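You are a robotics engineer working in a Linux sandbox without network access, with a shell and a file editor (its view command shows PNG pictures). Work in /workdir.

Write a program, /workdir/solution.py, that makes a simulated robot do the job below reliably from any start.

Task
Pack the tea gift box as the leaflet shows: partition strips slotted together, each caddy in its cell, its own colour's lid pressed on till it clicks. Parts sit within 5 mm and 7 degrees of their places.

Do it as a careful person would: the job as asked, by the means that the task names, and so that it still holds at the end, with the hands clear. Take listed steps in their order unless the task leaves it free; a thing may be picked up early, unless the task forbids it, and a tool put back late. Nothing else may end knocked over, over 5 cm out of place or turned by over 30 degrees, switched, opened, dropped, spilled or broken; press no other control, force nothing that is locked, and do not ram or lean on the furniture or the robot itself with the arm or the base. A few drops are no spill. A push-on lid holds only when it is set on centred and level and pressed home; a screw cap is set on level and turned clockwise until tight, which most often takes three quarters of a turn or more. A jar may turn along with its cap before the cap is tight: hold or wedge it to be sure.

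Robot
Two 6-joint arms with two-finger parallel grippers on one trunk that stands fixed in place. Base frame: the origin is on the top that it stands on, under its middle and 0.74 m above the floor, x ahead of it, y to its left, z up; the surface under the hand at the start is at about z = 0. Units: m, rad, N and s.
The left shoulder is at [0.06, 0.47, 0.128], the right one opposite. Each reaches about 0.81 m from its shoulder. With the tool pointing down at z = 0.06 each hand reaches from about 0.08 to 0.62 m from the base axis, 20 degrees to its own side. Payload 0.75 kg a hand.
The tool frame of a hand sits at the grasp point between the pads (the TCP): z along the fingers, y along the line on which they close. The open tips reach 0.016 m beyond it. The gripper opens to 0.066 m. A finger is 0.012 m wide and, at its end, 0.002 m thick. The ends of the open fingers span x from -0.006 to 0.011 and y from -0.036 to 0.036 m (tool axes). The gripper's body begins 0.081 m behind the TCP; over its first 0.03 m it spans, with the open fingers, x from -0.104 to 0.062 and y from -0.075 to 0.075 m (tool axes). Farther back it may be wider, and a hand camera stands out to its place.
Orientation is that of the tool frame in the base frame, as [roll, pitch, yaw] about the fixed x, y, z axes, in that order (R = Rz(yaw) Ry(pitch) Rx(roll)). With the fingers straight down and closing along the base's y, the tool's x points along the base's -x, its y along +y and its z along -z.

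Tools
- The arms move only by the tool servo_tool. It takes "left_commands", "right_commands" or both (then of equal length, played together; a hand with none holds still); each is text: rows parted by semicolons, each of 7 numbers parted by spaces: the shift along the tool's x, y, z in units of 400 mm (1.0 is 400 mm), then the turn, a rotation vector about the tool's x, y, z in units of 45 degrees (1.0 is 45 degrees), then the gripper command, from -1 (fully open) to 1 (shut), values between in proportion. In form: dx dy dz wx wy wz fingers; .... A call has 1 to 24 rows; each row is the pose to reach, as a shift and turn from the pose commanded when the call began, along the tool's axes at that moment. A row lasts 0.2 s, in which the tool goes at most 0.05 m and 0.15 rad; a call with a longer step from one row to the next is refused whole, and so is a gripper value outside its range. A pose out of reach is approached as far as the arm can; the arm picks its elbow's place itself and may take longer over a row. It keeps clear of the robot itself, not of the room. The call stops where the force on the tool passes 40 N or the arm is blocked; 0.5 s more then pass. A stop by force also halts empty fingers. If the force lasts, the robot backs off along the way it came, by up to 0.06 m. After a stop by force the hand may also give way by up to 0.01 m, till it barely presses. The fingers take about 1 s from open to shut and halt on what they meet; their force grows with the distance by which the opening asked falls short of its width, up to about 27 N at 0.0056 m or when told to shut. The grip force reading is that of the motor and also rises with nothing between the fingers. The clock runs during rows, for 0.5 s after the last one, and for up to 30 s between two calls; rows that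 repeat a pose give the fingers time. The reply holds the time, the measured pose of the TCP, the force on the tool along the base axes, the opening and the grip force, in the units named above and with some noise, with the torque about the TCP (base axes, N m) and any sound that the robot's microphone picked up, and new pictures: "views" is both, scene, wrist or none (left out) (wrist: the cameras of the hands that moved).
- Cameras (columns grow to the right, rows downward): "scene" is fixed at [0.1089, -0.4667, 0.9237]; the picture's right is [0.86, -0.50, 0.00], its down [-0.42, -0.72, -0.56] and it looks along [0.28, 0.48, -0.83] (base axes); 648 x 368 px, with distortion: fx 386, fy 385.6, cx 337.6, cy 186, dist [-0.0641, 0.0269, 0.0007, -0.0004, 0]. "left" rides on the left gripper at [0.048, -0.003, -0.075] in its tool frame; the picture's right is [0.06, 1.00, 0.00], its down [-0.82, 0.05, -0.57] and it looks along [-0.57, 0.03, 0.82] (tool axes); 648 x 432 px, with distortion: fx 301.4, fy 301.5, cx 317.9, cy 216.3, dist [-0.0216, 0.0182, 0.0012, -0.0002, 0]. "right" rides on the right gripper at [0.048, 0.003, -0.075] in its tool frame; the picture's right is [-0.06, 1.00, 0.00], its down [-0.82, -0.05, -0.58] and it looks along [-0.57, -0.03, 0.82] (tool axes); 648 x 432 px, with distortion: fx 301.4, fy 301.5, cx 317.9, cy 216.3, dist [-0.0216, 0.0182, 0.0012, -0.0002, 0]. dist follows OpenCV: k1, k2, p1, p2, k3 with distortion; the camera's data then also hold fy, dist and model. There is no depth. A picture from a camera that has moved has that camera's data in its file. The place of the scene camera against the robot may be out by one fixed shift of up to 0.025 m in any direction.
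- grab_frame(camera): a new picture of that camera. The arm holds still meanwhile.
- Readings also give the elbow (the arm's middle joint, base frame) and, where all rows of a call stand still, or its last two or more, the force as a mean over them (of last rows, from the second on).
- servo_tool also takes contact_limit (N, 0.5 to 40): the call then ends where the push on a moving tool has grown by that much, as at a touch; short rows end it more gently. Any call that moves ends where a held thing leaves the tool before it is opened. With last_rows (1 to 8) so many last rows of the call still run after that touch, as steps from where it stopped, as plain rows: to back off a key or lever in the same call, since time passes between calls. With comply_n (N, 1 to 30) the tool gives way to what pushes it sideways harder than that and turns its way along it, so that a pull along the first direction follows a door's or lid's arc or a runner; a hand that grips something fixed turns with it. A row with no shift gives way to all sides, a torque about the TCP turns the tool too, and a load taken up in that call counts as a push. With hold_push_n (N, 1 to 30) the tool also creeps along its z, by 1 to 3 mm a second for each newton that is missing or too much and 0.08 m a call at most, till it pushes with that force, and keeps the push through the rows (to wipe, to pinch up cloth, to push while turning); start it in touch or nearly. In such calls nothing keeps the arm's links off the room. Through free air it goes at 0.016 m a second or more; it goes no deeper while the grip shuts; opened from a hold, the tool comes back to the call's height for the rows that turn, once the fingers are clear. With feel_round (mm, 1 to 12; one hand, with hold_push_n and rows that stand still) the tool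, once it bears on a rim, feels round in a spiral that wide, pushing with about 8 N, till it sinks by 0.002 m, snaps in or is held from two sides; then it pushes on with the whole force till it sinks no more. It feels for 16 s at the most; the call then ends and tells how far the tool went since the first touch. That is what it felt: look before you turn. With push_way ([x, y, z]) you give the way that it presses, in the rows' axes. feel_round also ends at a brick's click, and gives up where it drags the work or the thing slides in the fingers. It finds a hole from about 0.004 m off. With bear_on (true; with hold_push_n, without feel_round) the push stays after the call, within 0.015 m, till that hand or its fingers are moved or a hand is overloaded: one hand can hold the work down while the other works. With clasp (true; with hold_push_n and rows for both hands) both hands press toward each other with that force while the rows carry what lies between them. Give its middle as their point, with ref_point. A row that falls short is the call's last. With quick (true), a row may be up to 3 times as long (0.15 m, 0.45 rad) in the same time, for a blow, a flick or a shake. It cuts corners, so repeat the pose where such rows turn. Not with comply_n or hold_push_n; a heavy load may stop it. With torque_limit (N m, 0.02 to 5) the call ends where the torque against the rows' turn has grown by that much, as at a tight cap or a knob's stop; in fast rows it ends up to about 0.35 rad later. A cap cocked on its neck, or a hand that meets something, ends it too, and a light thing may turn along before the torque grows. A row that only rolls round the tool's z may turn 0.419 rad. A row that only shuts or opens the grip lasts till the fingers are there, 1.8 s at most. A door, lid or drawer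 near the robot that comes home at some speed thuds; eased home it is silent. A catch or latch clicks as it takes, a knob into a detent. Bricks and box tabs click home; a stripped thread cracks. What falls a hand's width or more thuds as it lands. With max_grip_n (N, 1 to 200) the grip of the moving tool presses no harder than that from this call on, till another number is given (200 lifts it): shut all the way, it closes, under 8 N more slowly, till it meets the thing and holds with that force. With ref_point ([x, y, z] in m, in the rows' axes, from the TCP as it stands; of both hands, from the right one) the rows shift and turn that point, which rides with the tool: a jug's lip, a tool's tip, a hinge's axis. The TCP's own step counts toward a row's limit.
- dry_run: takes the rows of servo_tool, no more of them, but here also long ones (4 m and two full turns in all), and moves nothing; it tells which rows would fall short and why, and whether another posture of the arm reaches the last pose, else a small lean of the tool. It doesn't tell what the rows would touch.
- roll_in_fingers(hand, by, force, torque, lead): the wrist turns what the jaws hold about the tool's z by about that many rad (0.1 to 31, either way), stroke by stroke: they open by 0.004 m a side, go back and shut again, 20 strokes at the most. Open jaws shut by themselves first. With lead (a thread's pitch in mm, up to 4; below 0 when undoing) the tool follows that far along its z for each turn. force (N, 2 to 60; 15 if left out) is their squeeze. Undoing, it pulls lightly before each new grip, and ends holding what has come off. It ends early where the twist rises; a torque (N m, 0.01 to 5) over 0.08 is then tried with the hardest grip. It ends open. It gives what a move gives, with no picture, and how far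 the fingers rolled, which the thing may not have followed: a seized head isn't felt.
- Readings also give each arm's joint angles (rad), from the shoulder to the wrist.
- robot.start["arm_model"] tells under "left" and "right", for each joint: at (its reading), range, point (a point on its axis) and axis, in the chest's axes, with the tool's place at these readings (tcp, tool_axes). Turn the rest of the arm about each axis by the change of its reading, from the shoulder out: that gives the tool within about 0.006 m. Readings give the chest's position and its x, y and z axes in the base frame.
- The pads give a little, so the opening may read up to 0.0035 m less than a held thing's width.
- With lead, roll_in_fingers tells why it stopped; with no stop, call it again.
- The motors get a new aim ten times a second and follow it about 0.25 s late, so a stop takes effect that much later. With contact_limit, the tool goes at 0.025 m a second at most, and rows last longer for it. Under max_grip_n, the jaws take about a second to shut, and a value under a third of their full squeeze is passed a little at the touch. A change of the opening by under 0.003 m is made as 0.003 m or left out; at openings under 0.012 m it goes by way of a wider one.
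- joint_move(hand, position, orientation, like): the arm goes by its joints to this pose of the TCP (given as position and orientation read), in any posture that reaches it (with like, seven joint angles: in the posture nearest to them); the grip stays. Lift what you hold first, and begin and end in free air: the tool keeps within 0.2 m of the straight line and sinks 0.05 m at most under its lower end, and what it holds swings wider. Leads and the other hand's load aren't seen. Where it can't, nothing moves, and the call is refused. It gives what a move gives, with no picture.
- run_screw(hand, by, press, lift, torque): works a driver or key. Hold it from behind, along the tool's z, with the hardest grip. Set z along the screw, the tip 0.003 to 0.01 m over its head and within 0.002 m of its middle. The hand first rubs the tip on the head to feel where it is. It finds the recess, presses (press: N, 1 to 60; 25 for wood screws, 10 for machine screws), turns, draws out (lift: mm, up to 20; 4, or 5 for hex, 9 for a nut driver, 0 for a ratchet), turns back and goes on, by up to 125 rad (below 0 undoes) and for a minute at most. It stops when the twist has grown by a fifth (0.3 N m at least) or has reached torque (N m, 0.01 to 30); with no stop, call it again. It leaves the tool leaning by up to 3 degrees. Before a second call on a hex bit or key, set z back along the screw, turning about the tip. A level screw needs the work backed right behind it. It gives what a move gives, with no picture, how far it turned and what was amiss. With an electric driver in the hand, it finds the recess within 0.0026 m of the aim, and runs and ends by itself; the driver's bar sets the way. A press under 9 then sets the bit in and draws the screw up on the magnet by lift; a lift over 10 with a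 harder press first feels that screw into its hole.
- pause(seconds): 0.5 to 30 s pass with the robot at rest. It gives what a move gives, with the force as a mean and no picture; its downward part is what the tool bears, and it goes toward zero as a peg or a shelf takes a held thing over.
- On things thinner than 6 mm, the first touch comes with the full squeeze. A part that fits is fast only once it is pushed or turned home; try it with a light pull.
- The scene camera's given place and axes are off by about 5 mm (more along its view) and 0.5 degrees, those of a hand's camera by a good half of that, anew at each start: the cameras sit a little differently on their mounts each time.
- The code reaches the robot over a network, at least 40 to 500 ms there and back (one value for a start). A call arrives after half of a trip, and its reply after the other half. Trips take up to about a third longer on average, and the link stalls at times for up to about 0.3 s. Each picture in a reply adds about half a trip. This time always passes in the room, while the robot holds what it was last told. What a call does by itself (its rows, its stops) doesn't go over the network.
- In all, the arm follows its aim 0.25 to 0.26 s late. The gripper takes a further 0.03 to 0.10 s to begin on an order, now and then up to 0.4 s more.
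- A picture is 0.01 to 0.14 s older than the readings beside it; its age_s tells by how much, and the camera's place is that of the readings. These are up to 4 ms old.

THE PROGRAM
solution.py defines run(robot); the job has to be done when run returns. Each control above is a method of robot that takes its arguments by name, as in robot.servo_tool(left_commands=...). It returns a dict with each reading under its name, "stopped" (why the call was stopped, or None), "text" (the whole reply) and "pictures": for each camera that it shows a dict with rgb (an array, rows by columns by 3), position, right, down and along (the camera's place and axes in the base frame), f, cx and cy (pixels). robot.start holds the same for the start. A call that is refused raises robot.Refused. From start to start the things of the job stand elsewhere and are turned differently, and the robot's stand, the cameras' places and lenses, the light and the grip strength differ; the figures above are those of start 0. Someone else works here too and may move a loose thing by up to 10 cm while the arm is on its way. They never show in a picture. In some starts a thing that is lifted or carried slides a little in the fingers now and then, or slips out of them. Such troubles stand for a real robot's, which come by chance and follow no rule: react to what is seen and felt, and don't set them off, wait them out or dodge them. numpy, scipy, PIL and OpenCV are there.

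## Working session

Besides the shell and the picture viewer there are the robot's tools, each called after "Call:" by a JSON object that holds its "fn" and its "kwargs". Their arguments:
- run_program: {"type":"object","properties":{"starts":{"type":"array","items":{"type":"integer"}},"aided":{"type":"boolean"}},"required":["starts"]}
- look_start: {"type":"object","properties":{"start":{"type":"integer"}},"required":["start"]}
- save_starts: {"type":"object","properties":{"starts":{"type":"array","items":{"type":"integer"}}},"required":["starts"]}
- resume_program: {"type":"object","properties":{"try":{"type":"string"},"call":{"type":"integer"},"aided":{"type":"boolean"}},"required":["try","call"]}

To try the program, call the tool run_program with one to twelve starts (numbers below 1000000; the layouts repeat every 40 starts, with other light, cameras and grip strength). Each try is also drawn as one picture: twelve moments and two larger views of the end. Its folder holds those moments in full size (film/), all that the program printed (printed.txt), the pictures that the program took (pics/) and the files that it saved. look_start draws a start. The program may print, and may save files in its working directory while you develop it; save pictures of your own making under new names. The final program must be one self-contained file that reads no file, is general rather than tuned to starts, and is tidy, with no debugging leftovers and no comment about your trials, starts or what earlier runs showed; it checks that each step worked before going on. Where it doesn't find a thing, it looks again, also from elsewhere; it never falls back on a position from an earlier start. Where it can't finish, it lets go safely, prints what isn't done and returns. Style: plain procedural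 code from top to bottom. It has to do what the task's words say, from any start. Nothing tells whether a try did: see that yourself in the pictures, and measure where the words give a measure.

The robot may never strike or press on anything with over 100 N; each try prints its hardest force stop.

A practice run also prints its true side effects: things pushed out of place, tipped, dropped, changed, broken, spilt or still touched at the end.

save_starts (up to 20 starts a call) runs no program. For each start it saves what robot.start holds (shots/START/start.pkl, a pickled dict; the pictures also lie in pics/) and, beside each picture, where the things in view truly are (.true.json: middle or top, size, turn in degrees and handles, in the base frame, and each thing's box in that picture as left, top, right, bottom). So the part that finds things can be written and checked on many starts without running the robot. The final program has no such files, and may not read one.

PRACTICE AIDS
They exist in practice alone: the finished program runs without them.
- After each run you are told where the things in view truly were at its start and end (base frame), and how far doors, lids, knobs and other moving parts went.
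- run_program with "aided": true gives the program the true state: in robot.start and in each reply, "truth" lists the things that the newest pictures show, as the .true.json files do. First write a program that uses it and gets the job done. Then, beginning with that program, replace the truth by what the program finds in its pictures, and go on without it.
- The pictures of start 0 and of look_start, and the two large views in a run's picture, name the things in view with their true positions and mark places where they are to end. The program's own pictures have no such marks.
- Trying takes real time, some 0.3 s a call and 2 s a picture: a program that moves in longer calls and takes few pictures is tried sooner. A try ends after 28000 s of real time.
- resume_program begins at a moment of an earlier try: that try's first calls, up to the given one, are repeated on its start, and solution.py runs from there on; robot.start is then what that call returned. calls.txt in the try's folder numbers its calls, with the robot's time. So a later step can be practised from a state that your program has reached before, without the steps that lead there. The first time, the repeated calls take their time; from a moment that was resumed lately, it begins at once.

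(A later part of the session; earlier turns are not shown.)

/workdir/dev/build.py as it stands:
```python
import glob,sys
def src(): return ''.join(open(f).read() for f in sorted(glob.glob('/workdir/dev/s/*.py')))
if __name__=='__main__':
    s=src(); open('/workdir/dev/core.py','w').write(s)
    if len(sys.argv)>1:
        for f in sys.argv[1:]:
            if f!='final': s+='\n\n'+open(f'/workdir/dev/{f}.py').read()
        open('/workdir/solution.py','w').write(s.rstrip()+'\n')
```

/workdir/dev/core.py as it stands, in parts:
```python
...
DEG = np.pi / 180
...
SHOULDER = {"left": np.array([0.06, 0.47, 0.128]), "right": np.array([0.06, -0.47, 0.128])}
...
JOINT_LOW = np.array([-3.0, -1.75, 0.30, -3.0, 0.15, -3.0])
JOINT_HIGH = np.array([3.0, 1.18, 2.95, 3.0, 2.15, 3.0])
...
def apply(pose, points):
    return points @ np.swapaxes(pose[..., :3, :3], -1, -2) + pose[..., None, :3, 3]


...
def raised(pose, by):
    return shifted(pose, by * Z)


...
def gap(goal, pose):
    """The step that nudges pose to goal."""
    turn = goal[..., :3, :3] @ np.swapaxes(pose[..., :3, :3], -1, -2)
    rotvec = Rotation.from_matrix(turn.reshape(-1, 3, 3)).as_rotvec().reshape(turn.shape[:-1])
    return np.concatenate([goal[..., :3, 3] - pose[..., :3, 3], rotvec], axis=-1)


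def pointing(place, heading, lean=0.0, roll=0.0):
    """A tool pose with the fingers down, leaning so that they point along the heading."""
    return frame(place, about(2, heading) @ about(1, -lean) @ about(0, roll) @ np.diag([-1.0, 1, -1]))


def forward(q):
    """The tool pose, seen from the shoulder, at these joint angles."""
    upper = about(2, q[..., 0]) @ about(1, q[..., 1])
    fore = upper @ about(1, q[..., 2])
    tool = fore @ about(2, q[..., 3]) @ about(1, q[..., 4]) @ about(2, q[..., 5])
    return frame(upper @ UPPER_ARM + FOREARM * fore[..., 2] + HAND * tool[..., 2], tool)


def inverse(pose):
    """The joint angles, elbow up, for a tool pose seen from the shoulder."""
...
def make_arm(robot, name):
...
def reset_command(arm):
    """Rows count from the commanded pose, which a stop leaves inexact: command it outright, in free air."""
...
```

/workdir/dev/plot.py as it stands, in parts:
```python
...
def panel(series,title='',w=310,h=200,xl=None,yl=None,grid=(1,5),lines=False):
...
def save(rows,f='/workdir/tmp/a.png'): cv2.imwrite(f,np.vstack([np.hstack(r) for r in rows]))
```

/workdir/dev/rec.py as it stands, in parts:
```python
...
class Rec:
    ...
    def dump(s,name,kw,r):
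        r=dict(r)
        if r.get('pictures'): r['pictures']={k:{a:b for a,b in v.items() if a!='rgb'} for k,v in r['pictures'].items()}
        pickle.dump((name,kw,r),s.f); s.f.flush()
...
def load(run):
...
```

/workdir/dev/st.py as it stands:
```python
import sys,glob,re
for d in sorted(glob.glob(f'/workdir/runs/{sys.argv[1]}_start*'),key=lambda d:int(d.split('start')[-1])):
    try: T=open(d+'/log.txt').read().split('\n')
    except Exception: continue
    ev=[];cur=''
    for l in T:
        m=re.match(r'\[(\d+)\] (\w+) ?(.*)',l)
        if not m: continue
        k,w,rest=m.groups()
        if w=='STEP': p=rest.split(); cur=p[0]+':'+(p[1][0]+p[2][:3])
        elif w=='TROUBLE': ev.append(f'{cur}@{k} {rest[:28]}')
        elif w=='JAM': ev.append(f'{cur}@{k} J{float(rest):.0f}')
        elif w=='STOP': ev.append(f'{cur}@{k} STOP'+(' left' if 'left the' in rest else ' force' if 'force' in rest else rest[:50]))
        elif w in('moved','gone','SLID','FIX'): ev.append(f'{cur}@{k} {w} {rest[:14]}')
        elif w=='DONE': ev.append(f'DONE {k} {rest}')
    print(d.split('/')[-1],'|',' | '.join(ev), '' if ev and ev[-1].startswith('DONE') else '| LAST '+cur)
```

Call:
{"fn": "run_program", "kwargs": {"starts": [0,2,3,4,5,7], "aided": true}}

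```text
start 0: the program crashed; ended at 1265 s after 702 calls; force stops 0; side effects: none; picture: runs/020_start0/film.png
truly, at the start (base frame, m): long partition strip middle [0.497, -0.05, 0.031], turned -90.0 degrees; short partition strip middle [0.234, -0.05, 0.031], turned -90.0 degrees; short partition strip middle [0.272, -0.05, 0.031], turned -90.0 degrees; short partition strip middle [0.31, -0.05, 0.031], turned -90.0 degrees; tea caddy middle [0.546, 0.212, 0.039], turned 67.0 degrees; tea caddy middle [0.25, 0.132, 0.043], turned 33.0 degrees; tea caddy middle [0.396, 0.265, 0.043], turned -111.0 degrees; tea caddy middle [0.474, 0.118, 0.043], turned -110.0 degrees; tea caddy middle [0.479, 0.288, 0.043], turned 65.0 degrees; tea caddy middle [0.372, 0.12, 0.043], turned -78.0 degrees; tea caddy middle [0.245, 0.289, 0.043], turned 71.0 degrees; tea caddy middle [0.166, 0.366, 0.035], turned 159.0 degrees; red caddy lid middle [0.372, -0.22, 0.016], turned -90.0 degrees; orange caddy lid middle [0.257, -0.301, 0.016], turned 14.0 degrees; green caddy lid middle [0.462, -0.387, 0.016], turned -55.0 degrees; white caddy lid middle [0.16, -0.168, 0.008], turned 2.0 degrees
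truly, at the end (base frame, m): long partition strip middle [0.403, -0.051, 0.035], turned -90.0 degrees; short partition strip middle [0.403, -0.105, 0.035], turned 179.0 degrees; short partition strip middle [0.403, 0.002, 0.035], turned 0.0 degrees; short partition strip middle [0.403, -0.051, 0.035], turned 179.0 degrees; tea caddy middle [0.429, 0.03, 0.047], turned 21.0 degrees; tea caddy middle [0.43, -0.025, 0.047], turned 18.0 degrees; tea caddy middle [0.431, -0.08, 0.047], turned -159.0 degrees; tea caddy middle [0.431, -0.131, 0.047], turned -15.0 degrees; tea caddy middle [0.377, 0.03, 0.047], turned 94.0 degrees; tea caddy middle [0.376, -0.025, 0.047], turned -93.0 degrees; tea caddy middle [0.375, -0.077, 0.047], turned 71.0 degrees; tea caddy middle [0.375, -0.131, 0.047], turned 115.0 degrees; red caddy lid middle [0.429, 0.03, 0.078], turned -106.0 degrees; orange caddy lid middle [0.43, -0.025, 0.078], turned 13.0 degrees; yellow caddy lid middle [0.431, -0.08, 0.078], turned 53.0 degrees; green caddy lid middle [0.431, -0.131, 0.078], turned 63.0 degrees
green caddy: it slipped out of the fingers
white lid: it is not where it was
white lid: it was not found
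white lid: it was not found
white lid: no hand can take it there
Traceback (most recent call last):
  File "solution.py", line 1458, in run
    bring(world,thing)
    ~~~~~^^^^^^^^^^^^^
  File "solution.py", line 1398, in bring
    raise Hopeless("too many tries")
<run_path>.Hopeless: too many tries

start 2: the program crashed; ended at 294 s after 150 calls; force stops 0; side effects: none; picture: runs/020_start2/film.png
truly, at the start (base frame, m): long partition strip middle [0.497, -0.05, 0.031], turned -90.0 degrees; short partition strip middle [0.234, -0.05, 0.031], turned -90.0 degrees; short partition strip middle [0.272, -0.05, 0.031], turned -90.0 degrees; short partition strip middle [0.31, -0.05, 0.031], turned -90.0 degrees; tea caddy middle [0.372, 0.196, 0.043], turned -102.0 degrees; tea caddy middle [0.175, 0.115, 0.023], turned -93.0 degrees; tea caddy middle [0.375, 0.305, 0.043], turned -81.0 degrees; tea caddy middle [0.452, 0.12, 0.043], turned -102.0 degrees; tea caddy middle [0.49, 0.19, 0.043], turned -26.0 degrees; tea caddy middle [0.372, 0.12, 0.043], turned -78.0 degrees; tea caddy middle [0.284, 0.212, 0.043], turned -124.0 degrees; tea caddy middle [0.276, 0.365, 0.035], turned 85.0 degrees; red caddy lid middle [0.372, -0.22, 0.016], turned -90.0 degrees; orange caddy lid middle [0.265, -0.387, 0.016], turned -169.0 degrees; yellow caddy lid middle [0.214, -0.28, 0.015], turned -160.0 degrees; green caddy lid middle [0.479, -0.283, 0.016], turned -89.0 degrees
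truly, at the end (base frame, m): long partition strip middle [0.4, -0.05, 0.035], turned -90.0 degrees; short partition strip middle [0.4, -0.103, 0.035], turned -180.0 degrees; short partition strip middle [0.4, 0.005, 0.035], turned 0.0 degrees; short partition strip middle [0.399, -0.05, 0.035], turned -180.0 degrees; tea caddy middle [0.427, 0.03, 0.047], turned -101.0 degrees; tea caddy middle [0.175, 0.115, 0.023], turned -93.0 degrees; tea caddy middle [0.375, 0.305, 0.043], turned -81.0 degrees; tea caddy middle [0.452, 0.12, 0.043], turned -102.0 degrees; tea caddy middle [0.49, 0.19, 0.043], turned -26.0 degrees; tea caddy middle [0.372, 0.12, 0.043], turned -78.0 degrees; tea caddy middle [0.284, 0.212, 0.043], turned -124.0 degrees; tea caddy middle [0.276, 0.365, 0.035], turned 85.0 degrees; red caddy lid middle [0.372, -0.22, 0.016], turned -90.0 degrees; orange caddy lid middle [0.265, -0.387, 0.016], turned -169.0 degrees; yellow caddy lid middle [0.213, -0.28, 0.015], turned -160.0 degrees; green caddy lid middle [0.479, -0.283, 0.016], turned -89.0 degrees
orange caddy: the way is not free
orange caddy: the way is not free
orange caddy: the way is not free
orange caddy: the way is not free
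Traceback (most recent call last):
  File "solution.py", line 1458, in run
    bring(world,thing)
    ~~~~~^^^^^^^^^^^^^
  File "solution.py", line 1398, in bring
    raise Hopeless("too many tries")
<run_path>.Hopeless: too many tries

start 3: the program crashed; ended at 621 s after 378 calls; force stops 0; side effects: none; picture: runs/020_start3/film.png
truly, at the start (base frame, m): long partition strip middle [0.497, -0.05, 0.031], turned -90.0 degrees; short partition strip middle [0.234, -0.05, 0.031], turned -90.0 degrees; short partition strip middle [0.272, -0.05, 0.031], turned -90.0 degrees; short partition strip middle [0.31, -0.05, 0.031], turned -90.0 degrees; tea caddy middle [0.372, 0.196, 0.043], turned -102.0 degrees; tea caddy middle [0.166, 0.11, 0.035], turned 90.0 degrees; tea caddy middle [0.416, 0.298, 0.043], turned 17.0 degrees; tea caddy middle [0.444, 0.136, 0.043], turned -148.0 degrees; tea caddy middle [0.456, 0.215, 0.043], turned 138.0 degrees; tea caddy middle [0.372, 0.12, 0.043], turned -78.0 degrees; tea caddy middle [0.195, 0.311, 0.039], turned 109.0 degrees; tea caddy middle [0.115, 0.187, 0.035], turned 81.0 degrees; red caddy lid middle [0.372, -0.22, 0.016], turned -90.0 degrees; orange caddy lid middle [0.199, -0.275, 0.013], turned 118.0 degrees; yellow caddy lid middle [0.198, -0.356, 0.012], turned 15.0 degrees; green caddy lid middle [0.378, -0.417, 0.016], turned 156.0 degrees
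truly, at the end (base frame, m): long partition strip middle [0.401, -0.05, 0.035], turned -90.0 degrees; short partition strip middle [0.402, -0.105, 0.035], turned -180.0 degrees; short partition strip middle [0.401, 0.003, 0.035], turned 0.0 degrees; short partition strip middle [0.401, -0.051, 0.035], turned 180.0 degrees; tea caddy middle [0.427, 0.03, 0.047], turned -118.0 degrees; tea caddy middle [0.429, -0.025, 0.047], turned 61.0 degrees; tea caddy middle [0.429, -0.078, 0.047], turned 17.0 degrees; tea caddy middle [0.428, -0.132, 0.047], turned 167.0 degrees; tea caddy middle [0.456, 0.215, 0.043], turned 138.0 degrees; tea caddy middle [0.372, 0.12, 0.043], turned -78.0 degrees; tea caddy middle [0.195, 0.311, 0.039], turned 109.0 degrees; tea caddy middle [0.115, 0.187, 0.035], turned 81.0 degrees; red caddy lid middle [0.427, 0.03, 0.078], turned -45.0 degrees; orange caddy lid middle [0.429, -0.025, 0.078], turned 13.0 degrees; yellow caddy lid middle [0.198, -0.356, 0.012], turned 15.0 degrees; green caddy lid middle [0.378, -0.417, 0.016], turned 156.0 degrees
yellow lid: the fingers met something
yellow lid: the fingers met something
yellow lid: the fingers met something
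yellow lid: the fingers met something
Traceback (most recent call last):
  File "solution.py", line 1458, in run
    bring(world,thing)
    ~~~~~^^^^^^^^^^^^^
  File "solution.py", line 1398, in bring
    raise Hopeless("too many tries")
<run_path>.Hopeless: too many tries

start 4: the program crashed; ended at 1192 s after 649 calls; force stops 0; side effects: none; picture: runs/020_start4/film.png
truly, at the start (base frame, m): long partition strip middle [0.497, 0.0, 0.031], turned -90.0 degrees; short partition strip middle [0.234, 0.0, 0.031], turned -90.0 degrees; short partition strip middle [0.272, 0.0, 0.031], turned -90.0 degrees; short partition strip middle [0.31, 0.0, 0.031], turned -90.0 degrees; tea caddy middle [0.46, 0.339, 0.043], turned -68.0 degrees; tea caddy middle [0.218, 0.154, 0.043], turned 106.0 degrees; tea caddy middle [0.461, 0.246, 0.043], turned -104.0 degrees; tea caddy middle [0.452, 0.17, 0.043], turned -102.0 degrees; tea caddy middle [0.582, 0.258, 0.023], turned 90.0 degrees; tea caddy middle [0.377, 0.198, 0.043], turned 89.0 degrees; tea caddy middle [0.242, 0.316, 0.043], turned -79.0 degrees; tea caddy middle [0.292, 0.246, 0.043], turned -90.0 degrees; red caddy lid middle [0.372, -0.17, 0.016], turned -90.0 degrees; orange caddy lid middle [0.226, -0.144, 0.016], turned -108.0 degrees; yellow caddy lid middle [0.261, -0.264, 0.016], turned -43.0 degrees; green caddy lid middle [0.485, -0.235, 0.016], turned -94.0 degrees
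truly, at the end (base frame, m): long partition strip middle [0.4, -0.001, 0.035], turned -90.0 degrees; short partition strip middle [0.399, -0.054, 0.035], turned -179.0 degrees; short partition strip middle [0.4, 0.0, 0.035], turned 0.0 degrees; tea caddy middle [0.427, 0.026, 0.047], turned 120.0 degrees; tea caddy middle [0.427, -0.026, 0.047], turned -134.0 degrees; tea caddy middle [0.429, -0.08, 0.047], turned -57.0 degrees; tea caddy middle [0.372, 0.08, 0.047], turned -91.0 degrees; tea caddy middle [0.373, 0.026, 0.047], turned -164.0 degrees; tea caddy middle [0.373, -0.028, 0.047], turned -93.0 degrees; tea caddy middle [0.374, -0.084, 0.047], turned -151.0 degrees; orange caddy lid middle [0.427, 0.026, 0.078], turned -78.0 degrees; yellow caddy lid middle [0.427, -0.026, 0.078], turned -14.0 degrees; green caddy lid middle [0.429, -0.08, 0.078], turned -45.0 degrees; white caddy lid middle [0.372, 0.08, 0.079], turned 97.0 degrees; blue caddy lid middle [0.46, -0.331, 0.016], turned 116.0 degrees; purple caddy lid middle [0.498, -0.151, 0.016], turned 165.0 degrees
red caddy: it is not where it was
white caddy: something has been moved
white lid: it is not where it was
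white lid: the fingers missed it
white lid: no hand can take it there
white lid: no hand can take it there
Traceback (most recent call last):
  File "solution.py", line 1458, in run
    bring(world,thing)
    ~~~~~^^^^^^^^^^^^^
  File "solution.py", line 1398, in bring
    raise Hopeless("too many tries")
<run_path>.Hopeless: too many tries

start 5: the program crashed; ended at 881 s after 434 calls; force stops 0; side effects: none; picture: runs/020_start5/film.png
truly, at the start (base frame, m): long partition strip middle [0.497, 0.05, 0.031], turned -90.0 degrees; short partition strip middle [0.234, 0.05, 0.031], turned -90.0 degrees; short partition strip middle [0.272, 0.05, 0.031], turned -90.0 degrees; short partition strip middle [0.31, 0.05, 0.031], turned -90.0 degrees; tea caddy middle [0.359, 0.365, 0.043], turned 171.0 degrees; tea caddy middle [0.163, 0.252, 0.023], turned 84.0 degrees; tea caddy middle [0.445, 0.406, 0.043], turned -53.0 degrees; tea caddy middle [0.454, 0.251, 0.043], turned -5.0 degrees; tea caddy middle [0.578, 0.309, 0.023], turned -89.0 degrees; tea caddy middle [0.376, 0.244, 0.043], turned 118.0 degrees; tea caddy middle [0.289, 0.312, 0.043], turned 69.0 degrees; tea caddy middle [0.157, 0.349, 0.035], turned 56.0 degrees; red caddy lid middle [0.372, -0.12, 0.016], turned -90.0 degrees; orange caddy lid middle [0.253, -0.192, 0.016], turned 47.0 degrees; yellow caddy lid middle [0.26, -0.049, 0.016], turned 82.0 degrees; green caddy lid middle [0.442, -0.249, 0.016], turned 91.0 degrees
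truly, at the end (base frame, m): long partition strip middle [0.4, 0.05, 0.035], turned -90.0 degrees; short partition strip middle [0.399, 0.103, 0.035], turned 0.0 degrees; short partition strip middle [0.4, 0.049, 0.035], turned 1.0 degrees; tea caddy middle [0.429, 0.13, 0.047], turned 151.0 degrees; tea caddy middle [0.426, 0.077, 0.047], turned -59.0 degrees; tea caddy middle [0.426, -0.032, 0.047], turned -35.0 degrees; tea caddy middle [0.578, 0.309, 0.023], turned -89.0 degrees; tea caddy middle [0.376, 0.244, 0.043], turned 118.0 degrees; tea caddy middle [0.289, 0.312, 0.043], turned 69.0 degrees; tea caddy middle [0.157, 0.349, 0.035], turned 56.0 degrees; red caddy lid middle [0.429, 0.13, 0.078], turned -15.0 degrees; orange caddy lid middle [0.426, 0.078, 0.079], turned 2.0 degrees; yellow caddy lid middle [0.429, 0.024, 0.079], turned 112.0 degrees; green caddy lid middle [0.442, -0.249, 0.016], turned 91.0 degrees; white caddy lid middle [0.276, -0.324, 0.016], turned 77.0 degrees; blue caddy lid middle [0.368, -0.34, 0.014], turned 39.0 degrees
red caddy: it is not where it was
yellow lid: it is not where it was
yellow lid: it was not found
yellow lid: it was not found
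yellow lid: it was not found
Traceback (most recent call last):
  File "solution.py", line 1458, in run
    bring(world,thing)
    ~~~~~^^^^^^^^^^^^^
  File "solution.py", line 1398, in bring
    raise Hopeless("too many tries")
<run_path>.Hopeless: too many tries

start 7: the program crashed; ended at 926 s after 507 calls; force stops 0; side effects: none; picture: runs/020_start7/film.png
truly, at the start (base frame, m): long partition strip middle [0.447, 0.0, 0.031], turned -90.0 degrees; short partition strip middle [0.184, 0.0, 0.031], turned -90.0 degrees; short partition strip middle [0.222, 0.0, 0.031], turned -90.0 degrees; short partition strip middle [0.26, 0.0, 0.031], turned -90.0 degrees; tea caddy middle [0.305, 0.238, 0.043], turned 164.0 degrees; tea caddy middle [0.148, 0.181, 0.039], turned -145.0 degrees; tea caddy middle [0.383, 0.357, 0.043], turned 101.0 degrees; tea caddy middle [0.428, 0.179, 0.043], turned -110.0 degrees; tea caddy middle [0.454, 0.267, 0.043], turned -100.0 degrees; tea caddy middle [0.322, 0.17, 0.043], turned -78.0 degrees; tea caddy middle [0.183, 0.262, 0.043], turned 98.0 degrees; tea caddy middle [0.124, 0.336, 0.023], turned 93.0 degrees; red caddy lid middle [0.331, -0.158, 0.016], turned 83.0 degrees; orange caddy lid middle [0.227, -0.353, 0.016], turned 87.0 degrees; yellow caddy lid middle [0.241, -0.148, 0.016], turned 12.0 degrees; green caddy lid middle [0.349, -0.389, 0.014], turned -165.0 degrees
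truly, at the end (base frame, m): long partition strip middle [0.35, 0.0, 0.035], turned -90.0 degrees; short partition strip middle [0.349, -0.054, 0.035], turned 180.0 degrees; short partition strip middle [0.351, 0.054, 0.035], turned 1.0 degrees; short partition strip middle [0.351, 0.0, 0.035], turned 0.0 degrees; tea caddy middle [0.376, 0.081, 0.047], turned 164.0 degrees; tea caddy middle [0.378, 0.029, 0.047], turned -26.0 degrees; tea caddy middle [0.378, -0.026, 0.047], turned 58.0 degrees; tea caddy middle [0.377, -0.081, 0.047], turned -110.0 degrees; tea caddy middle [0.323, 0.08, 0.047], turned -115.0 degrees; tea caddy middle [0.323, 0.026, 0.047], turned 12.0 degrees; tea caddy middle [0.321, -0.026, 0.047], turned 38.0 degrees; tea caddy middle [0.124, 0.336, 0.023], turned 93.0 degrees; red caddy lid middle [0.376, 0.082, 0.079], turned 68.0 degrees; orange caddy lid middle [0.378, 0.029, 0.078], turned 118.0 degrees; yellow caddy lid middle [0.377, -0.026, 0.079], turned 12.0 degrees; green caddy lid middle [0.377, -0.081, 0.078], turned -31.0 degrees
black caddy: the fingers met something
black caddy: the fingers met something
black caddy: the fingers met something
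black caddy: the fingers met something
Traceback (most recent call last):
  File "solution.py", line 1458, in run
    bring(world,thing)
    ~~~~~^^^^^^^^^^^^^
  File "solution.py", line 1398, in bring
    raise Hopeless("too many tries")
<run_path>.Hopeless: too many tries
```

```bash
cd /workdir/dev; python st.py 020
```

```text
020_start0 | 7:cgre@267 STOP left | 7:cgre@267 it slipped out of the finger | 16:lwhi@637 it is not where it was | 16:lwhi@665 it was not found | 16:lwhi@693 it was not found | 16:lwhi@702 no hand can take it there | LAST 16:lwhi
020_start2 | 5:cora@150 the way is not free | 5:cora@150 the way is not free | 5:cora@150 the way is not free | 5:cora@150 the way is not free | LAST 5:cora
020_start3 | 10:lyel@322 STOPNone ['right hand out of reach, approached as far  | 10:lyel@323 STOPNone ['right hand out of reach, approached as far  | 10:lyel@324 STOPNone ['right hand out of reach, approached as far  | 10:lyel@325 STOPNone ['right hand out of reach, approached as far  | 10:lyel@326 STOPNone ['right hand out of reach, approached as far  | 10:lyel@327 STOPNone ['right hand out of reach, approached as far  | 10:lyel@328 STOPNone ['right hand out of reach, approached as far  | 10:lyel@329 STOPNone ['right hand out of reach, approached as far  | 10:lyel@330 STOPNone ['right hand out of reach, approached as far  | 10:lyel@331 STOPNone ['right hand out of reach, approached as far  | 10:lyel@331 the fingers met something | 10:lyel@337 STOPNone ['right hand out of reach, approached as far  | 10:lyel@338 STOPNone ['right hand out of reach, approached as far  | 10:lyel@339 STOPNone ['right hand out of reach, approached as far  | 10:lyel@340 STOPNone ['right hand out of reach, approached as far  | 10:lyel@341 STOPNone ['right hand out of reach, approached as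 far  | 10:lyel@342 STOPNone ['right hand out of reach, approached as far  | 10:lyel@343 STOPNone ['right hand out of reach, approached as far  | 10:lyel@344 STOPNone ['right hand out of reach, approached as far  | 10:lyel@345 STOPNone ['right hand out of reach, approached as far  | 10:lyel@346 STOPNone ['right hand out of reach, approached as far  | 10:lyel@346 the fingers met something | 10:lyel@352 STOPNone ['right hand out of reach, approached as far  | 10:lyel@353 STOPNone ['right hand out of reach, approached as far  | 10:lyel@354 STOPNone ['right hand out of reach, approached as far  | 10:lyel@355 STOPNone ['right hand out of reach, approached as far  | 10:lyel@356 STOPNone ['right hand out of reach, approached as far  | 10:lyel@357 STOPNone ['right hand out of reach, approached as far  | 10:lyel@358 STOPNone ['right hand out of reach, approached as far  | 10:lyel@359 STOPNone ['right hand out of reach, approached as far  | 10:lyel@360 STOPNone ['right hand out of reach, approached as far  | 10:lyel@361 STOPNone ['right hand out of reach, approached as far  | 10:lyel@361 the fingers met something | 10:lyel@367 STOPNone ['right hand out of reach, approached as far  | 10:lyel@368 STOPNone ['right hand out of reach, approached as far  | 10:lyel@369 STOPNone ['right hand out of reach, approached as far  | 10:lyel@370 STOPNone ['right hand out of reach, approached as far  | 10:lyel@371 STOPNone ['right hand out of reach, approached as far  | 10:lyel@372 STOPNone ['right hand out of reach, approached as far  | 10:lyel@373 STOPNone ['right hand out of reach, approached as far  | 10:lyel@374 STOPNone ['right hand out of reach, approached as far  | 10:lyel@375 STOPNone ['right hand out of reach, approached as far  | 10:lyel@376 STOPNone ['right hand out of reach, approached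 as far  | 10:lyel@376 the fingers met something | LAST 10:lyel
020_start4 | 4:cred@132 it is not where it was | 4:cred@138 moved caddy orange 0 | 12:cwhi@424 gone caddy blue 0.0 | 12:cwhi@424 something has been moved | 16:lwhi@611 it is not where it was | 16:lwhi@647 the fingers missed it | 16:lwhi@649 no hand can take it there | 16:lwhi@649 no hand can take it there | LAST 16:lwhi
020_start5 | 4:cred@117 it is not where it was | 10:lyel@351 it is not where it was | 10:lyel@378 it was not found | 10:lyel@406 it was not found | 10:lyel@434 it was not found | LAST 10:lyel
020_start7 | 15:cbla@440 STOPNone ['left hand out of reach, approached as far a | 15:cbla@441 STOPNone ['left hand out of reach, approached as far a | 15:cbla@442 STOPNone ['left hand out of reach, approached as far a | 15:cbla@443 STOPNone ['left hand out of reach, approached as far a | 15:cbla@444 STOPNone ['left hand out of reach, approached as far a | 15:cbla@445 STOPNone ['left hand out of reach, approached as far a | 15:cbla@446 STOPNone ['left hand out of reach, approached as far a | 15:cbla@447 STOPNone ['left hand out of reach, approached as far a | 15:cbla@448 STOPNone ['left hand out of reach, approached as far a | 15:cbla@448 the fingers met something | 15:cbla@459 STOPNone ['left hand out of reach, approached as far a | 15:cbla@460 STOPNone ['left hand out of reach, approached as far a | 15:cbla@461 STOPNone ['left hand out of reach, approached as far a | 15:cbla@462 STOPNone ['left hand out of reach, approached as far a | 15:cbla@463 STOPNone ['left hand out of reach, approached as far a | 15:cbla@464 STOPNone ['left hand out of reach, approached as far a | 15:cbla@465 STOPNone ['left hand out of reach, approached as far a | 15:cbla@466 STOPNone ['left hand out of reach, approached as far a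 | 15:cbla@467 STOPNone ['left hand out of reach, approached as far a | 15:cbla@467 the fingers met something | 15:cbla@478 STOPNone ['left hand out of reach, approached as far a | 15:cbla@479 STOPNone ['left hand out of reach, approached as far a | 15:cbla@480 STOPNone ['left hand out of reach, approached as far a | 15:cbla@481 STOPNone ['left hand out of reach, approached as far a | 15:cbla@482 STOPNone ['left hand out of reach, approached as far a | 15:cbla@483 STOPNone ['left hand out of reach, approached as far a | 15:cbla@484 STOPNone ['left hand out of reach, approached as far a | 15:cbla@485 STOPNone ['left hand out of reach, approached as far a | 15:cbla@486 STOPNone ['left hand out of reach, approached as far a | 15:cbla@486 the fingers met something | 15:cbla@497 STOPNone ['left hand out of reach, approached as far a | 15:cbla@498 STOPNone ['left hand out of reach, approached as far a | 15:cbla@499 STOPNone ['left hand out of reach, approached as far a | 15:cbla@500 STOPNone ['left hand out of reach, approached as far a | 15:cbla@501 STOPNone ['left hand out of reach, approached as far a | 15:cbla@502 STOPNone ['left hand out of reach, approached as far a | 15:cbla@503 STOPNone ['left hand out of reach, approached as far a | 15:cbla@504 STOPNone ['left hand out of reach, approached as far a | 15:cbla@505 STOPNone ['left hand out of reach, approached as far a | 15:cbla@505 the fingers met something | LAST 15:cbla
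```

```bash
cd /workdir/dev; python - <<'E'
s=open('st.py').read()
s=s.replace("else rest[:50]))","else ' reach' if 'reach' in rest else rest[:50]))").replace("    print(d.split","    ev=[e for i,e in enumerate(ev) if not i or re.sub(r'@\\d+','',e)!=re.sub(r'@\\d+','',ev[i-1])]\n    print(d.split")
open('st.py','w').write(s)
E
cat > lg.py <<'E'
import sys,re,glob
d=glob.glob(f'/workdir/runs/{sys.argv[1]}')[0]
for l in open(d+'/log.txt'):
    m=re.match(r'\[(\d+)\] (\w+)',l)
    if m and int(sys.argv[2])<=int(m.group(1))<=int(sys.argv[3]) and m.group(2) not in ('GRIP','box')+tuple(sys.argv[4:]): print(re.sub(' +',' ',l.rstrip())[:170])
E
python lg.py 020_start0 622 702; python lg.py 020_start4 596 650;  python lg.py 020_start5 335 380; python lg.py 020_start2 150 150 | head -3;  python lg.py 020_start3 316 323;  python lg.py 020_start7 436 440; python - <<'E'
import rec
print(rec.load('020_start3')[322][2]['text'][-500:]);print(rec.load('020_start7')[440][2]['text'][-500:])
for r,k in (('020_start3',322),('020_start7',440)):
    x=rec.load(r)[k][2]; print({a:b for a,b in x.items() if 'joint a' in a or 'position' in a or 'reach' in a})
E
```

```text
[624] hover 4 [ 0.1 0.5 -0.3 -0. 0.1 -0.2] [ 1. 0.5 0.5 0.1 -0.2 0. ]
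[626] down [-0.1 0. -0.3 -0.3 0.1 -0.1] 5.1 [ 0.6 -0.4 0.3]
[627] width 0.0456 27.4
[630] grip 42 0.952 0.952 [ 0.4 -0.1 -0.1 0. 0.2 -0. ] [ 0.4 -0.1 -0.6 0. 1.4 -0. ]
[630] put True [ 0.1 -0.1 -0.1 -0. -0.1 -0.1]
[632] hover 1 [-0.4 0.1 -0.3 -0.1 -0.3 -0.2] [-0.5 -0. 0.1 0.1 -0.2 0. ]
[634] down [-0.1 -0.5 -0.3 0.1 -0.1 -0. ] 2.3 [-0.7 -0.8 -1.2]
[637] sight True [-0.1 0.2 0. ] 24 1 0.123 [ 0.5 0.4 0.1 -0. 0. 0. ]
[637] TROUBLE it is not where it was
[642] search [('lid', 'white', None)]
[646] search [('lid', 'white', None)]
[651] search [('lid', 'white', None)]
[656] search [('lid', 'white', None)]
[660] search [('lid', 'white', None)]
[665] search [('lid', 'white', None)]
[665] TROUBLE it was not found
[670] search [('lid', 'white', None)]
[674] search [('lid', 'white', None)]
[679] search [('lid', 'white', None)]
[684] search [('lid', 'white', None)]
[688] search [('lid', 'white', None)]
[693] search [('lid', 'white', None)]
[693] TROUBLE it was not found
[698] search [('lid', 'white', (np.float64(0.3094170403587444), array([151. , 144. , 8.4]), array([0.3, 0. , 1. ])))]
[702] search [('lid', 'white', (np.float64(0.3088235294117647), array([150.5, 144. , 8.3]), array([0.3, 0. , 1. ])))]
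[702] TROUBLE no hand can take it there
[596] down [ 0.2 0. -0.3 -0.1 0.1 -0. ] 5.8 [0.3 0.4 0.7]
[597] width 0.046 28.7
[600] grip 44 1 1 [ 0. -0. -0. 0. -0.2 -0. ] [ 0. -0. 0.1 0. -0.7 -0. ]
[600] put True [ 0.1 -0.1 -0.1 -0. -0.1 -0. ]
[605] hover 4 [-0.1 0. 1.9 0.1 0.1 0.1] [ 2.4 -0.9 3.3 0.2 -0.1 -0.3]
[608] down [-0.3 -0. -0.6 -0.4 0.2 -0.2] 8.9 [ 2. -0.3 1.4]
[611] sight True [-0.1 0. -0.2] 24 1 0.123 [ 0.7 0.7 0.1 -0. -0. -0. ]
[611] TROUBLE it is not where it was
[616] search [('lid', 'white', (np.float64(0.35294117647058826), array([ 129.5, -262.7, 12.4]), array([ 0.2, -0. , 1. ])))]
[620] search [('lid', 'white', None)]
[625] search [('lid', 'white', None)]
[630] search [('lid', 'white', None)]
[634] search [('lid', 'white', None)]
[639] search [('lid', 'white', (np.float64(0.30670926517571884), array([ 153.4, -347.2, 8.5]), array([0., 0., 1.])))]
[639] plan lid white right True (153,-348,23 h45 l26 r1) (-29,79,94 h45 l28 r0)
[640] sight True [-0.2 0. -0.2] 57 0.351 0.278 [-1.6 -3.1 -0. -0. -0.1 -0. ]
[641] sight True [0.2 0.4 0.4] 54 0.333 0.261 [ 0.8 -0.8 -0.3 1.7 3.2 -0.3]
[642] sight True [0.5 0.4 0.4] 54 0.333 0.241 [-0.3 -2. 0.2 0. 4.1 -0. ]
[644] hover 1 [-0.3 -0.3 -0.2 -0.1 0.1 0.1] [ 0.1 -0.5 -0.2 0.1 -0.1 -0.1]
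[646] down [-0.4 0.1 -0.3 -0.3 0.1 0.1] 7.4 [-0.5 -0.5 -0.1]
[647] width 0 22.7
[647] TROUBLE the fingers missed it
[649] TROUBLE no hand can take it there
[649] TROUBLE no hand can take it there
[337] hover 3 [-0.1 -0.3 1.4 -0.2 0.1 0.2] [-0.2 -0.4 -1.2 0. 0.1 0. ]
[339] down [ 1.2 -0.2 -0.2 -0.1 -0.3 0.2] 4.3 [ 0.2 -0.4 -1.6]
[340] width 0.0458 32.5
[343] grip 43 0.953 0.977 [ 0.2 0.1 -0. 0. 0.1 -0. ] [ 0.2 0.1 -0.7 -0. 1.9 0. ]
[343] put True [ 0.4 0.1 0.1 0. -0. -0. ]
[346] hover 2 [ 0.4 0.2 -0.5 0.2 -0. 0.1] [-0.2 -0.8 -0.8 0.1 0.1 -0.2]
[348] down [-0.5 0.5 0.1 -0.1 0.1 -0. ] 6.6 [-0.6 -0.5 -0.5]
[351] sight True [ 0.2 0.2 -0. ] 24 1 0.123 [ 0.3 -0.7 0.1 0. 0. -0. ]
[351] TROUBLE it is not where it was
[355] search [('lid', 'yellow', None)]
[359] search [('lid', 'yellow', None)]
[364] search [('lid', 'yellow', None)]
[369] search [('lid', 'yellow', None)]
[373] search [('lid', 'yellow', None)]
[378] search [('lid', 'yellow', None)]
[378] TROUBLE it was not found
[150] sight True [ 0.2 0.2 -0.1] 78 0.833 0.699 [-0.5 -0.6 -0.2 -0.3 0.1 0. ]
[150] STEP 5 caddy orange t 294 cpu 16.8
[150] plan caddy orange left False (-243,168,28 h-174 l-29 r17) (-105,97,61 h30 l60 r0)
[316] press 16 15.2 [ 1.4 0.7 2.1 0.2 -0.3 0.2] snap
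[319] sight True [-0.3 0.5 -0.3] 24 1 0.615 [-0.6 -1.2 0. 0. 0. -0. ]
[319] STEP 10 lid yellow t 531 cpu 22.9
[319] plan lid yellow right True (-201,-306,25 h-1 l11 r-2) (27,-24,92 h120 l0 r0)
[320] sight True [-0.4 0.6 -0.1] 84 0.929 0.788 [ 0.4 -1.8 -0.2 0.2 0.1 -0.1]
[321] sight True [-0.2 0.5 0.2] 54 0.704 0.551 [-0.7 0.8 0.8 0.8 -2.3 0.6]
[322] STOP None ['right hand out of reach, approached as far as the arm can']
[322] sight True [ 0.2 -0.1 0.5] 54 0.907 0.71 [-0. 0. -0.3 0.6 1.2 0.4]
[323] STOP None ['right hand out of reach, approached as far as the arm can']
[440] STOP None ['left hand out of reach, approached as far as the arm can']
ht_torque: [-0.19, 0.3, -0.1]
right_gripper_width: 0.058
right_gripper_force: 0.0
right_joint angles: [0.859, -0.614, 0.0, 2.674, -0.091, 0.953, 1.07]
right_elbow: [-0.0211, -0.564, 0.4081]
right hand out of reach, approached as far as the arm can: row 3 (row 3: the arm would meet the robot's body; short by 0.017 m and 0.017 rad)
right joints allow a turn about the tool's z of: [1.92, -2.094]
chest position: [0.0001, 0.0001, 0.1282]
chest axes: [[1.0, 0.0, 0.0], [0.0, 1.0, 0.0], [0.0, 0.0, 1.0]]
1 m and 0.07 rad)
right_position: [0.248, -0.3342, 0.2211]
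right_orientation: [-3.096, 0.002, -2.377]
right_contact_force: [1.2, 1.3, 1.1]
right_torque: [-0.04, -0.06, -0.01]
right_gripper_width: 0.0655
right_gripper_force: 0.0
right_joint angles: [0.665, -0.426, 0.0, 2.014, -0.045, 1.548, -0.099]
right_elbow: [0.0049, -0.513, 0.4261]
left joints allow a turn about the tool's z of: [0.0, -0.175]
chest position: [0.0002, -0.0, 0.128]
chest axes: [[1.0, 0.0, 0.0], [0.0, 1.0, 0.0], [0.0, 0.0, 1.0]]
{'left_position': [0.2388, 0.324, 0.2187], 'left_joint angles': [0.641, -0.442, 0.0, 2.035, 0.051, 1.524, 0.017], 'right_position': [0.1801, -0.3533, 0.0694], 'right_joint angles': [0.859, -0.614, 0.0, 2.674, -0.091, 0.953, 1.07], 'right hand out of reach, approached as far as the arm can': "row 3 (row 3: the arm would meet the robot's body; short by 0.017 m and 0.017 rad)", 'chest position': [0.0001, 0.0001, 0.1282]}
{'left_position': [0.1132, 0.3357, 0.0672], 'left_joint angles': [1.803, -0.188, 0.0, 2.545, -0.438, 1.361, -0.532], 'left hand out of reach, approached as far as the arm can': "row 15 (row 15: the arm would meet the robot's body; short by 0.001 m and 0.07 rad)", 'right_position': [0.248, -0.3342, 0.2211], 'right_joint angles': [0.665, -0.426, 0.0, 2.014, -0.045, 1.548, -0.099], 'chest position': [0.0002, -0.0, 0.128]}
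```

```bash
cd /workdir/dev; cat > x_dry.py <<'E'

import sys, pickle
def note(*a): pass
def run(robot):
    rng=np.random.default_rng(int(robot.start['left_position'][0]*1e4)); out=[]
    for name in ('left','right'):
        arm=make_arm(robot,name); reset_command(arm)
        arm.errors[13:16]=SHOULDER[name]
        n=0
        while n<450:
            r=rng.uniform(.08,.27); b=-arm.side*rng.uniform(-10,115)*DEG; z=rng.choice([rng.uniform(.015,.08),rng.uniform(.015,.2)])
            pose=pointing(np.array([r*np.cos(b),r*np.sin(b),z-.128]),b+rng.uniform(-170,170)*DEG,rng.choice([0,rng.uniform(-35,35)])*DEG,rng.choice([0,rng.uniform(-18,18)])*DEG)
            q=inverse(pose)
            if not np.all((q>JOINT_LOW)&(q<JOINT_HIGH)) or np.abs(forward(q)-pose).max()>1e-4: continue
            q0=inverse(arm.command); qs=q0+np.array([.5,1])[:,None]*(q-q0); P=forward(qs)
            P=np.array([P[0],raised(P[1],.1),P[1]])
            steps=(gap(P,arm.command).reshape(-1,2,3)@arm.command[:3,:3])/[[0.4],[45*DEG]]
            rows=";".join(" ".join(f"{v:.6f}" for v in [*s.ravel(),-0.76]) for s in steps)
            try: t=robot.dry_run(**{name+'_commands':rows})['text']
            except robot.Refused as e: t='REF '+str(e)
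            out.append((name,pose,q,t)); n+=1
    pickle.dump(out,open('out.pkl','wb'))
E
python build.py x_dry
```

```text
(no output)
```

Call:
{"fn": "run_program", "kwargs": {"starts": [0], "aided": true}}

```text
start 0: the program ran to its end; ended at 141 s after 902 calls; force stops 0; side effects: none; picture: runs/021_start0/film.png
truly, at the start (base frame, m): long partition strip middle [0.497, -0.05, 0.031], turned -90.0 degrees; short partition strip middle [0.234, -0.05, 0.031], turned -90.0 degrees; short partition strip middle [0.272, -0.05, 0.031], turned -90.0 degrees; short partition strip middle [0.31, -0.05, 0.031], turned -90.0 degrees; tea caddy middle [0.546, 0.212, 0.039], turned 67.0 degrees; tea caddy middle [0.25, 0.132, 0.043], turned 33.0 degrees; tea caddy middle [0.396, 0.265, 0.043], turned -111.0 degrees; tea caddy middle [0.474, 0.118, 0.043], turned -110.0 degrees; tea caddy middle [0.479, 0.288, 0.043], turned 65.0 degrees; tea caddy middle [0.372, 0.12, 0.043], turned -78.0 degrees; tea caddy middle [0.245, 0.289, 0.043], turned 71.0 degrees; tea caddy middle [0.166, 0.366, 0.035], turned 159.0 degrees; red caddy lid middle [0.372, -0.22, 0.016], turned -90.0 degrees; orange caddy lid middle [0.257, -0.301, 0.016], turned 14.0 degrees; green caddy lid middle [0.462, -0.387, 0.016], turned -55.0 degrees; white caddy lid middle [0.16, -0.168, 0.008], turned 2.0 degrees
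truly, at the end (base frame, m): long partition strip middle [0.497, -0.05, 0.031], turned -90.0 degrees; short partition strip middle [0.234, -0.05, 0.031], turned -90.0 degrees; short partition strip middle [0.272, -0.05, 0.031], turned -90.0 degrees; short partition strip middle [0.31, -0.05, 0.031], turned -90.0 degrees; tea caddy middle [0.546, 0.212, 0.039], turned 67.0 degrees; tea caddy middle [0.25, 0.132, 0.043], turned 33.0 degrees; tea caddy middle [0.396, 0.265, 0.043], turned -111.0 degrees; tea caddy middle [0.474, 0.118, 0.043], turned -110.0 degrees; tea caddy middle [0.479, 0.288, 0.043], turned 65.0 degrees; tea caddy middle [0.372, 0.12, 0.043], turned -78.0 degrees; tea caddy middle [0.245, 0.289, 0.043], turned 71.0 degrees; tea caddy middle [0.166, 0.366, 0.035], turned 159.0 degrees; red caddy lid middle [0.372, -0.22, 0.016], turned -90.0 degrees; orange caddy lid middle [0.257, -0.301, 0.016], turned 14.0 degrees; green caddy lid middle [0.462, -0.387, 0.016], turned -55.0 degrees; white caddy lid middle [0.16, -0.168, 0.008], turned 2.0 degrees
```

```bash
cd /workdir/dev; python - <<'E'
import pickle,re,collections
o=pickle.load(open('/workdir/runs/021_start0/out.pkl','rb'))
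C=collections.Counter(re.sub(r'[-\d.]+','#',t.replace('left','H').replace('right','H'))[:330] for n,p,q,t in o)
for t,c in C.most_common(8): print(c,repr(t))
print(len(C))
E
```

```text
554 'every row is in reach'
170 "H hand would fall short: row # (row #: the arm would meet the robot's body; short by # m and # rad; no clear posture reaches the last pose from here)"
71 'H hand would fall short: row #, # (row #: joint # at its end (# is at the shoulder); short by # m and # rad; another posture of the arm reaches the last pose)'
58 "H hand would fall short: row # (row #: the arm would meet the robot's body; short by # m and # rad; no clear posture reaches the last pose from here; it does with the tool turned by [#, #, #] rad about the base axes)"
23 'H hand would fall short: row #, # (row #: joint # at its end (# is at the shoulder); short by # m and # rad; no clear posture reaches the last pose from here)'
11 'H hand would fall short: row #, # (row #: joint # at its end (# is at the shoulder); short by # m and # rad; no clear posture reaches the last pose from here; it does with the tool turned by [#, #, #] rad about the base axes)'
10 "H hand would fall short: row #, # (row #: the arm would meet the robot's body; short by # m and # rad; no clear posture reaches the last pose from here)"
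2 "H hand would fall short: row # (row #: the arm would meet the robot's body; short by # m and # rad; another posture of the arm reaches the last pose)"
9
```

```bash
cd /workdir/dev; cat > t_body.py <<'E'
import pickle,re,plot
from core import *
o=pickle.load(open('/workdir/runs/021_start0/out.pkl','rb'))
print([ (np.round(q,2).tolist(),t[:90]) for n,p,q,t in o if 'its end' in t][:4])
o=[x for x in o if 'its end' not in x[3]]
P=np.array([p for n,p,q,t in o]); Q=np.array([q for n,p,q,t in o]); bad=np.array(['body' in t for n,p,q,t in o]); side=np.array([1 if n=='left' else -1 for n,p,q,t in o])
r=norm(P[:,:2,3],axis=1)*1e3; z=(P[:,2,3]+.128)*1e3
mid=apply(P,np.array([[0,0,-.095]]))[:,0]; rm=norm(mid[:,:2],axis=1)*1e3
f=lambda x,y,t,g:plot.panel([(x[~bad],y[~bad],(0,170,0)),(x[bad],y[bad],(0,0,255))],t,w=480,h=400,grid=g)
plot.save([[f(r,z,'r,z',(20,20)),f(rm,Q[:,5],'rmid,q5',(20,.5)),f(rm,(mid[:,2]+.128)*1e3,'rmid,zmid',(20,20))],[f(P[:,0,3]*1e3,P[:,1,3]*side*1e3,'x,y',(50,50)),f(Q[:,2],Q[:,5],'q2,q5',(.2,.5)),f(Q[:,2],Q[:,4],'q2 q4',(.2,.5))]])
E
python t_body.py
```

```text
[([-0.92, -0.55, 2.21, 0.03, 1.77, 2.88], 'left hand would fall short: row 2, 3 (row 2: joint 6 at its end (1 is at the shoulder); sh'), ([-1.58, -0.14, 2.46, -0.18, 1.04, 2.63], 'left hand would fall short: row 2, 3 (row 2: joint 6 at its end (1 is at the shoulder); sh'), ([-1.66, -0.2, 2.48, -0.32, 1.14, 2.39], 'left hand would fall short: row 2, 3 (row 2: joint 6 at its end (1 is at the shoulder); sh'), ([-2.39, -0.52, 2.71, 0.46, 1.36, 1.03], 'left hand would fall short: row 2, 3 (row 2: joint 6 at its end (1 is at the shoulder); sh')]
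```

View /workdir/tmp/a.png

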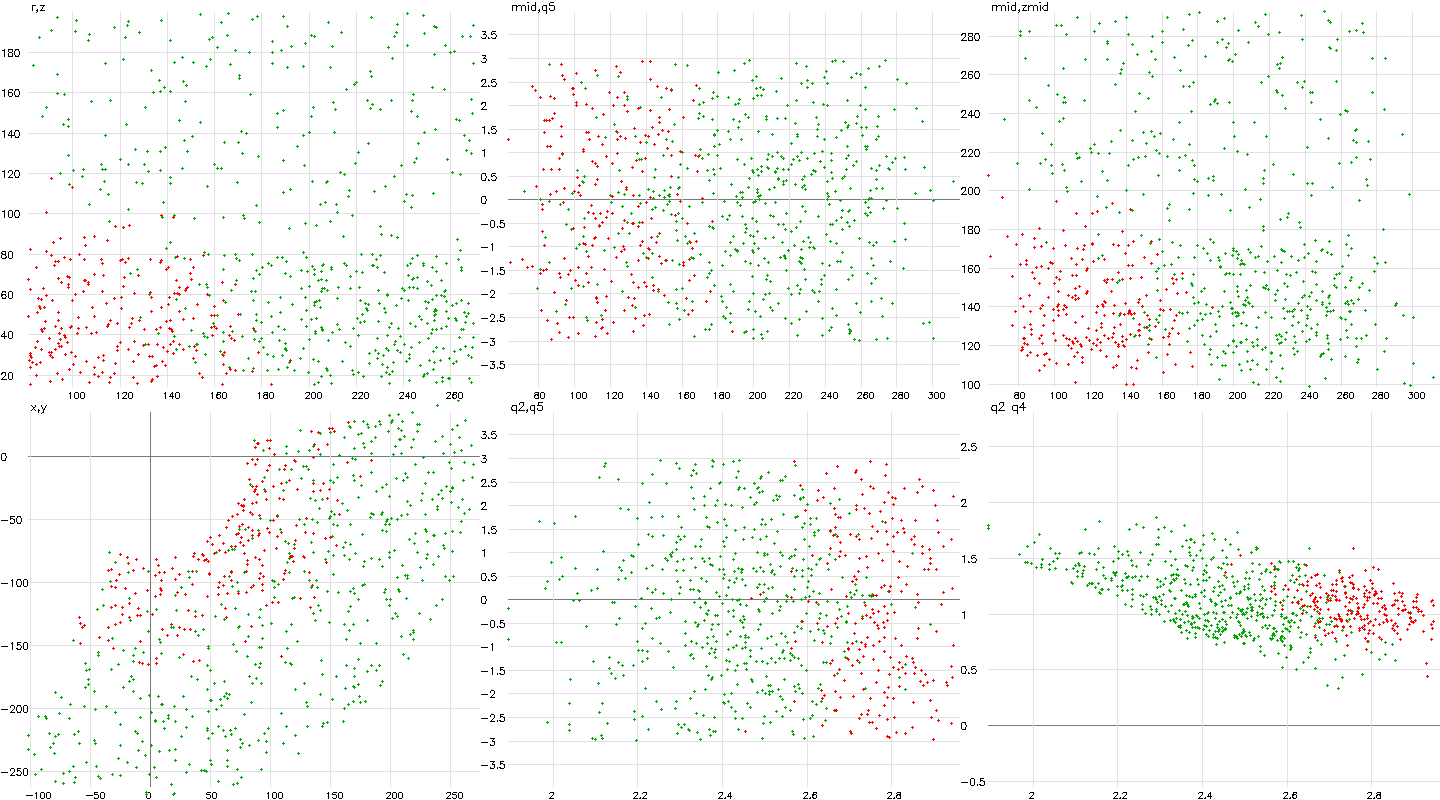

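```bash
cd /workdir/dev; cat >> t_body.py <<'E'
from scipy.optimize import minimize
np.set_printoptions(linewidth=200,suppress=True,precision=3)
def margin(x,P):
    pts=np.array([[x[0],x[1],x[2]],[x[0],-x[1],x[2]],[x[3],0,x[4]],[x[5],0,x[6]],[0,0,x[11]]]); W=apply(P,pts)
    d=np.hypot(norm(W[...,:2],axis=-1),np.maximum(W[...,2]-x[7],0))
    return (d-np.array([x[8],x[8],x[9],x[10],x[12]])).min(-1)
def loss(x): return np.logaddexp(0,-np.where(bad,-1,1)*margin(x,P)/.002).sum()+((x-x0)**2).sum()/.03**2
x0=np.array([0,.06,-.095,-.07,-.12,.045,-.08,-0.02,.11,.11,.1,-.1,.12])
best=min((minimize(loss,x0+np.random.randn(13)*.01,method='Powell') for _ in range(6)),key=lambda r:r.fun); x=best.x
m=margin(x,P); print(best.fun,x); print('bad with margin>0',np.sort(m[bad])[-8:]*1e3,'good with margin<0',np.sort(m[~bad])[:12]*1e3)
# same with the plain hand points
for top in (-.02,0,.02,.04):
    W=apply(P,np.array([[0,.075,-.09],[0,-.075,-.09],[-.1,0,-.115],[.06,0,-.078]])); d=np.hypot(norm(W[...,:2],axis=-1),np.maximum(W[...,2]-top,0)).min(-1)
    print(top,np.sort(d[bad])[-6:]*1e3,np.percentile(d[~bad],[0,1,3,5,10])*1e3,(d[~bad]<d[bad].max()).sum())
E
python t_body.py | tail -6
```

```text
76.61813920409426 [-0.001  0.039 -0.049 -0.079 -0.106  0.    -0.006 -0.096  0.151  0.129  0.131 -0.1    0.12 ]
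bad with margin>0 [ 2.175  2.867  3.28   3.344  4.604  5.226  9.326 10.814] good with margin<0 [-18.911  -5.855  -4.845  -2.758  -0.58   -0.383   0.103   0.241   0.314   0.772   0.953   0.995]
-0.02 [127.026 129.568 132.443 134.219 136.075 156.303] [ 60.574  84.278  95.829 101.778 115.272] 219
0 [119.924 120.005 120.64  127.225 136.075 154.018] [ 57.864  75.404  88.078  93.449 106.908] 226
0.02 [115.741 117.219 120.005 125.025 136.075 152.409] [ 57.864  66.178  76.831  84.675 100.249] 242
0.04 [115.741 117.219 120.005 124.965 136.075 144.935] [46.796 57.843 66.457 75.973 93.803] 229
```

```bash
cd /workdir/dev; cat >> t_body.py <<'E'
def margin(x,P):
    pts=np.array([[0,x[0],x[1]],[0,-x[0],x[1]],[x[2],0,x[3]],[0,0,x[4]]]); W=apply(P,pts)-[x[6],0,x[5]]
    return (norm(W,axis=-1)-np.array([x[7],x[7],x[8],x[9]])).min(-1)
x0=np.array([.04,-.05,-.079,-.106,0,-.096,0,.151,.129,.131])
best=min((minimize(loss,x0+np.random.randn(10)*.01,method='Powell') for _ in range(6)),key=lambda r:r.fun); x=best.x
m=margin(x,P); print(best.fun,x); print('bad with margin>0',np.sort(m[bad])[-8:]*1e3,'good with margin<0',np.sort(m[~bad])[:12]*1e3)
E
python t_body.py | tail -2
```

```text
52.407946730265195 [ 0.041 -0.039 -0.084 -0.098  0.01  -0.106 -0.002  0.151  0.139  0.127]
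bad with margin>0 [ 1.654  2.443  2.473  3.274  3.501  5.651  6.377 11.028] good with margin<0 [-18.42   -7.114  -4.545  -2.001  -0.777  -0.681  -0.66    0.114   0.425   0.476   0.789   1.382]
```

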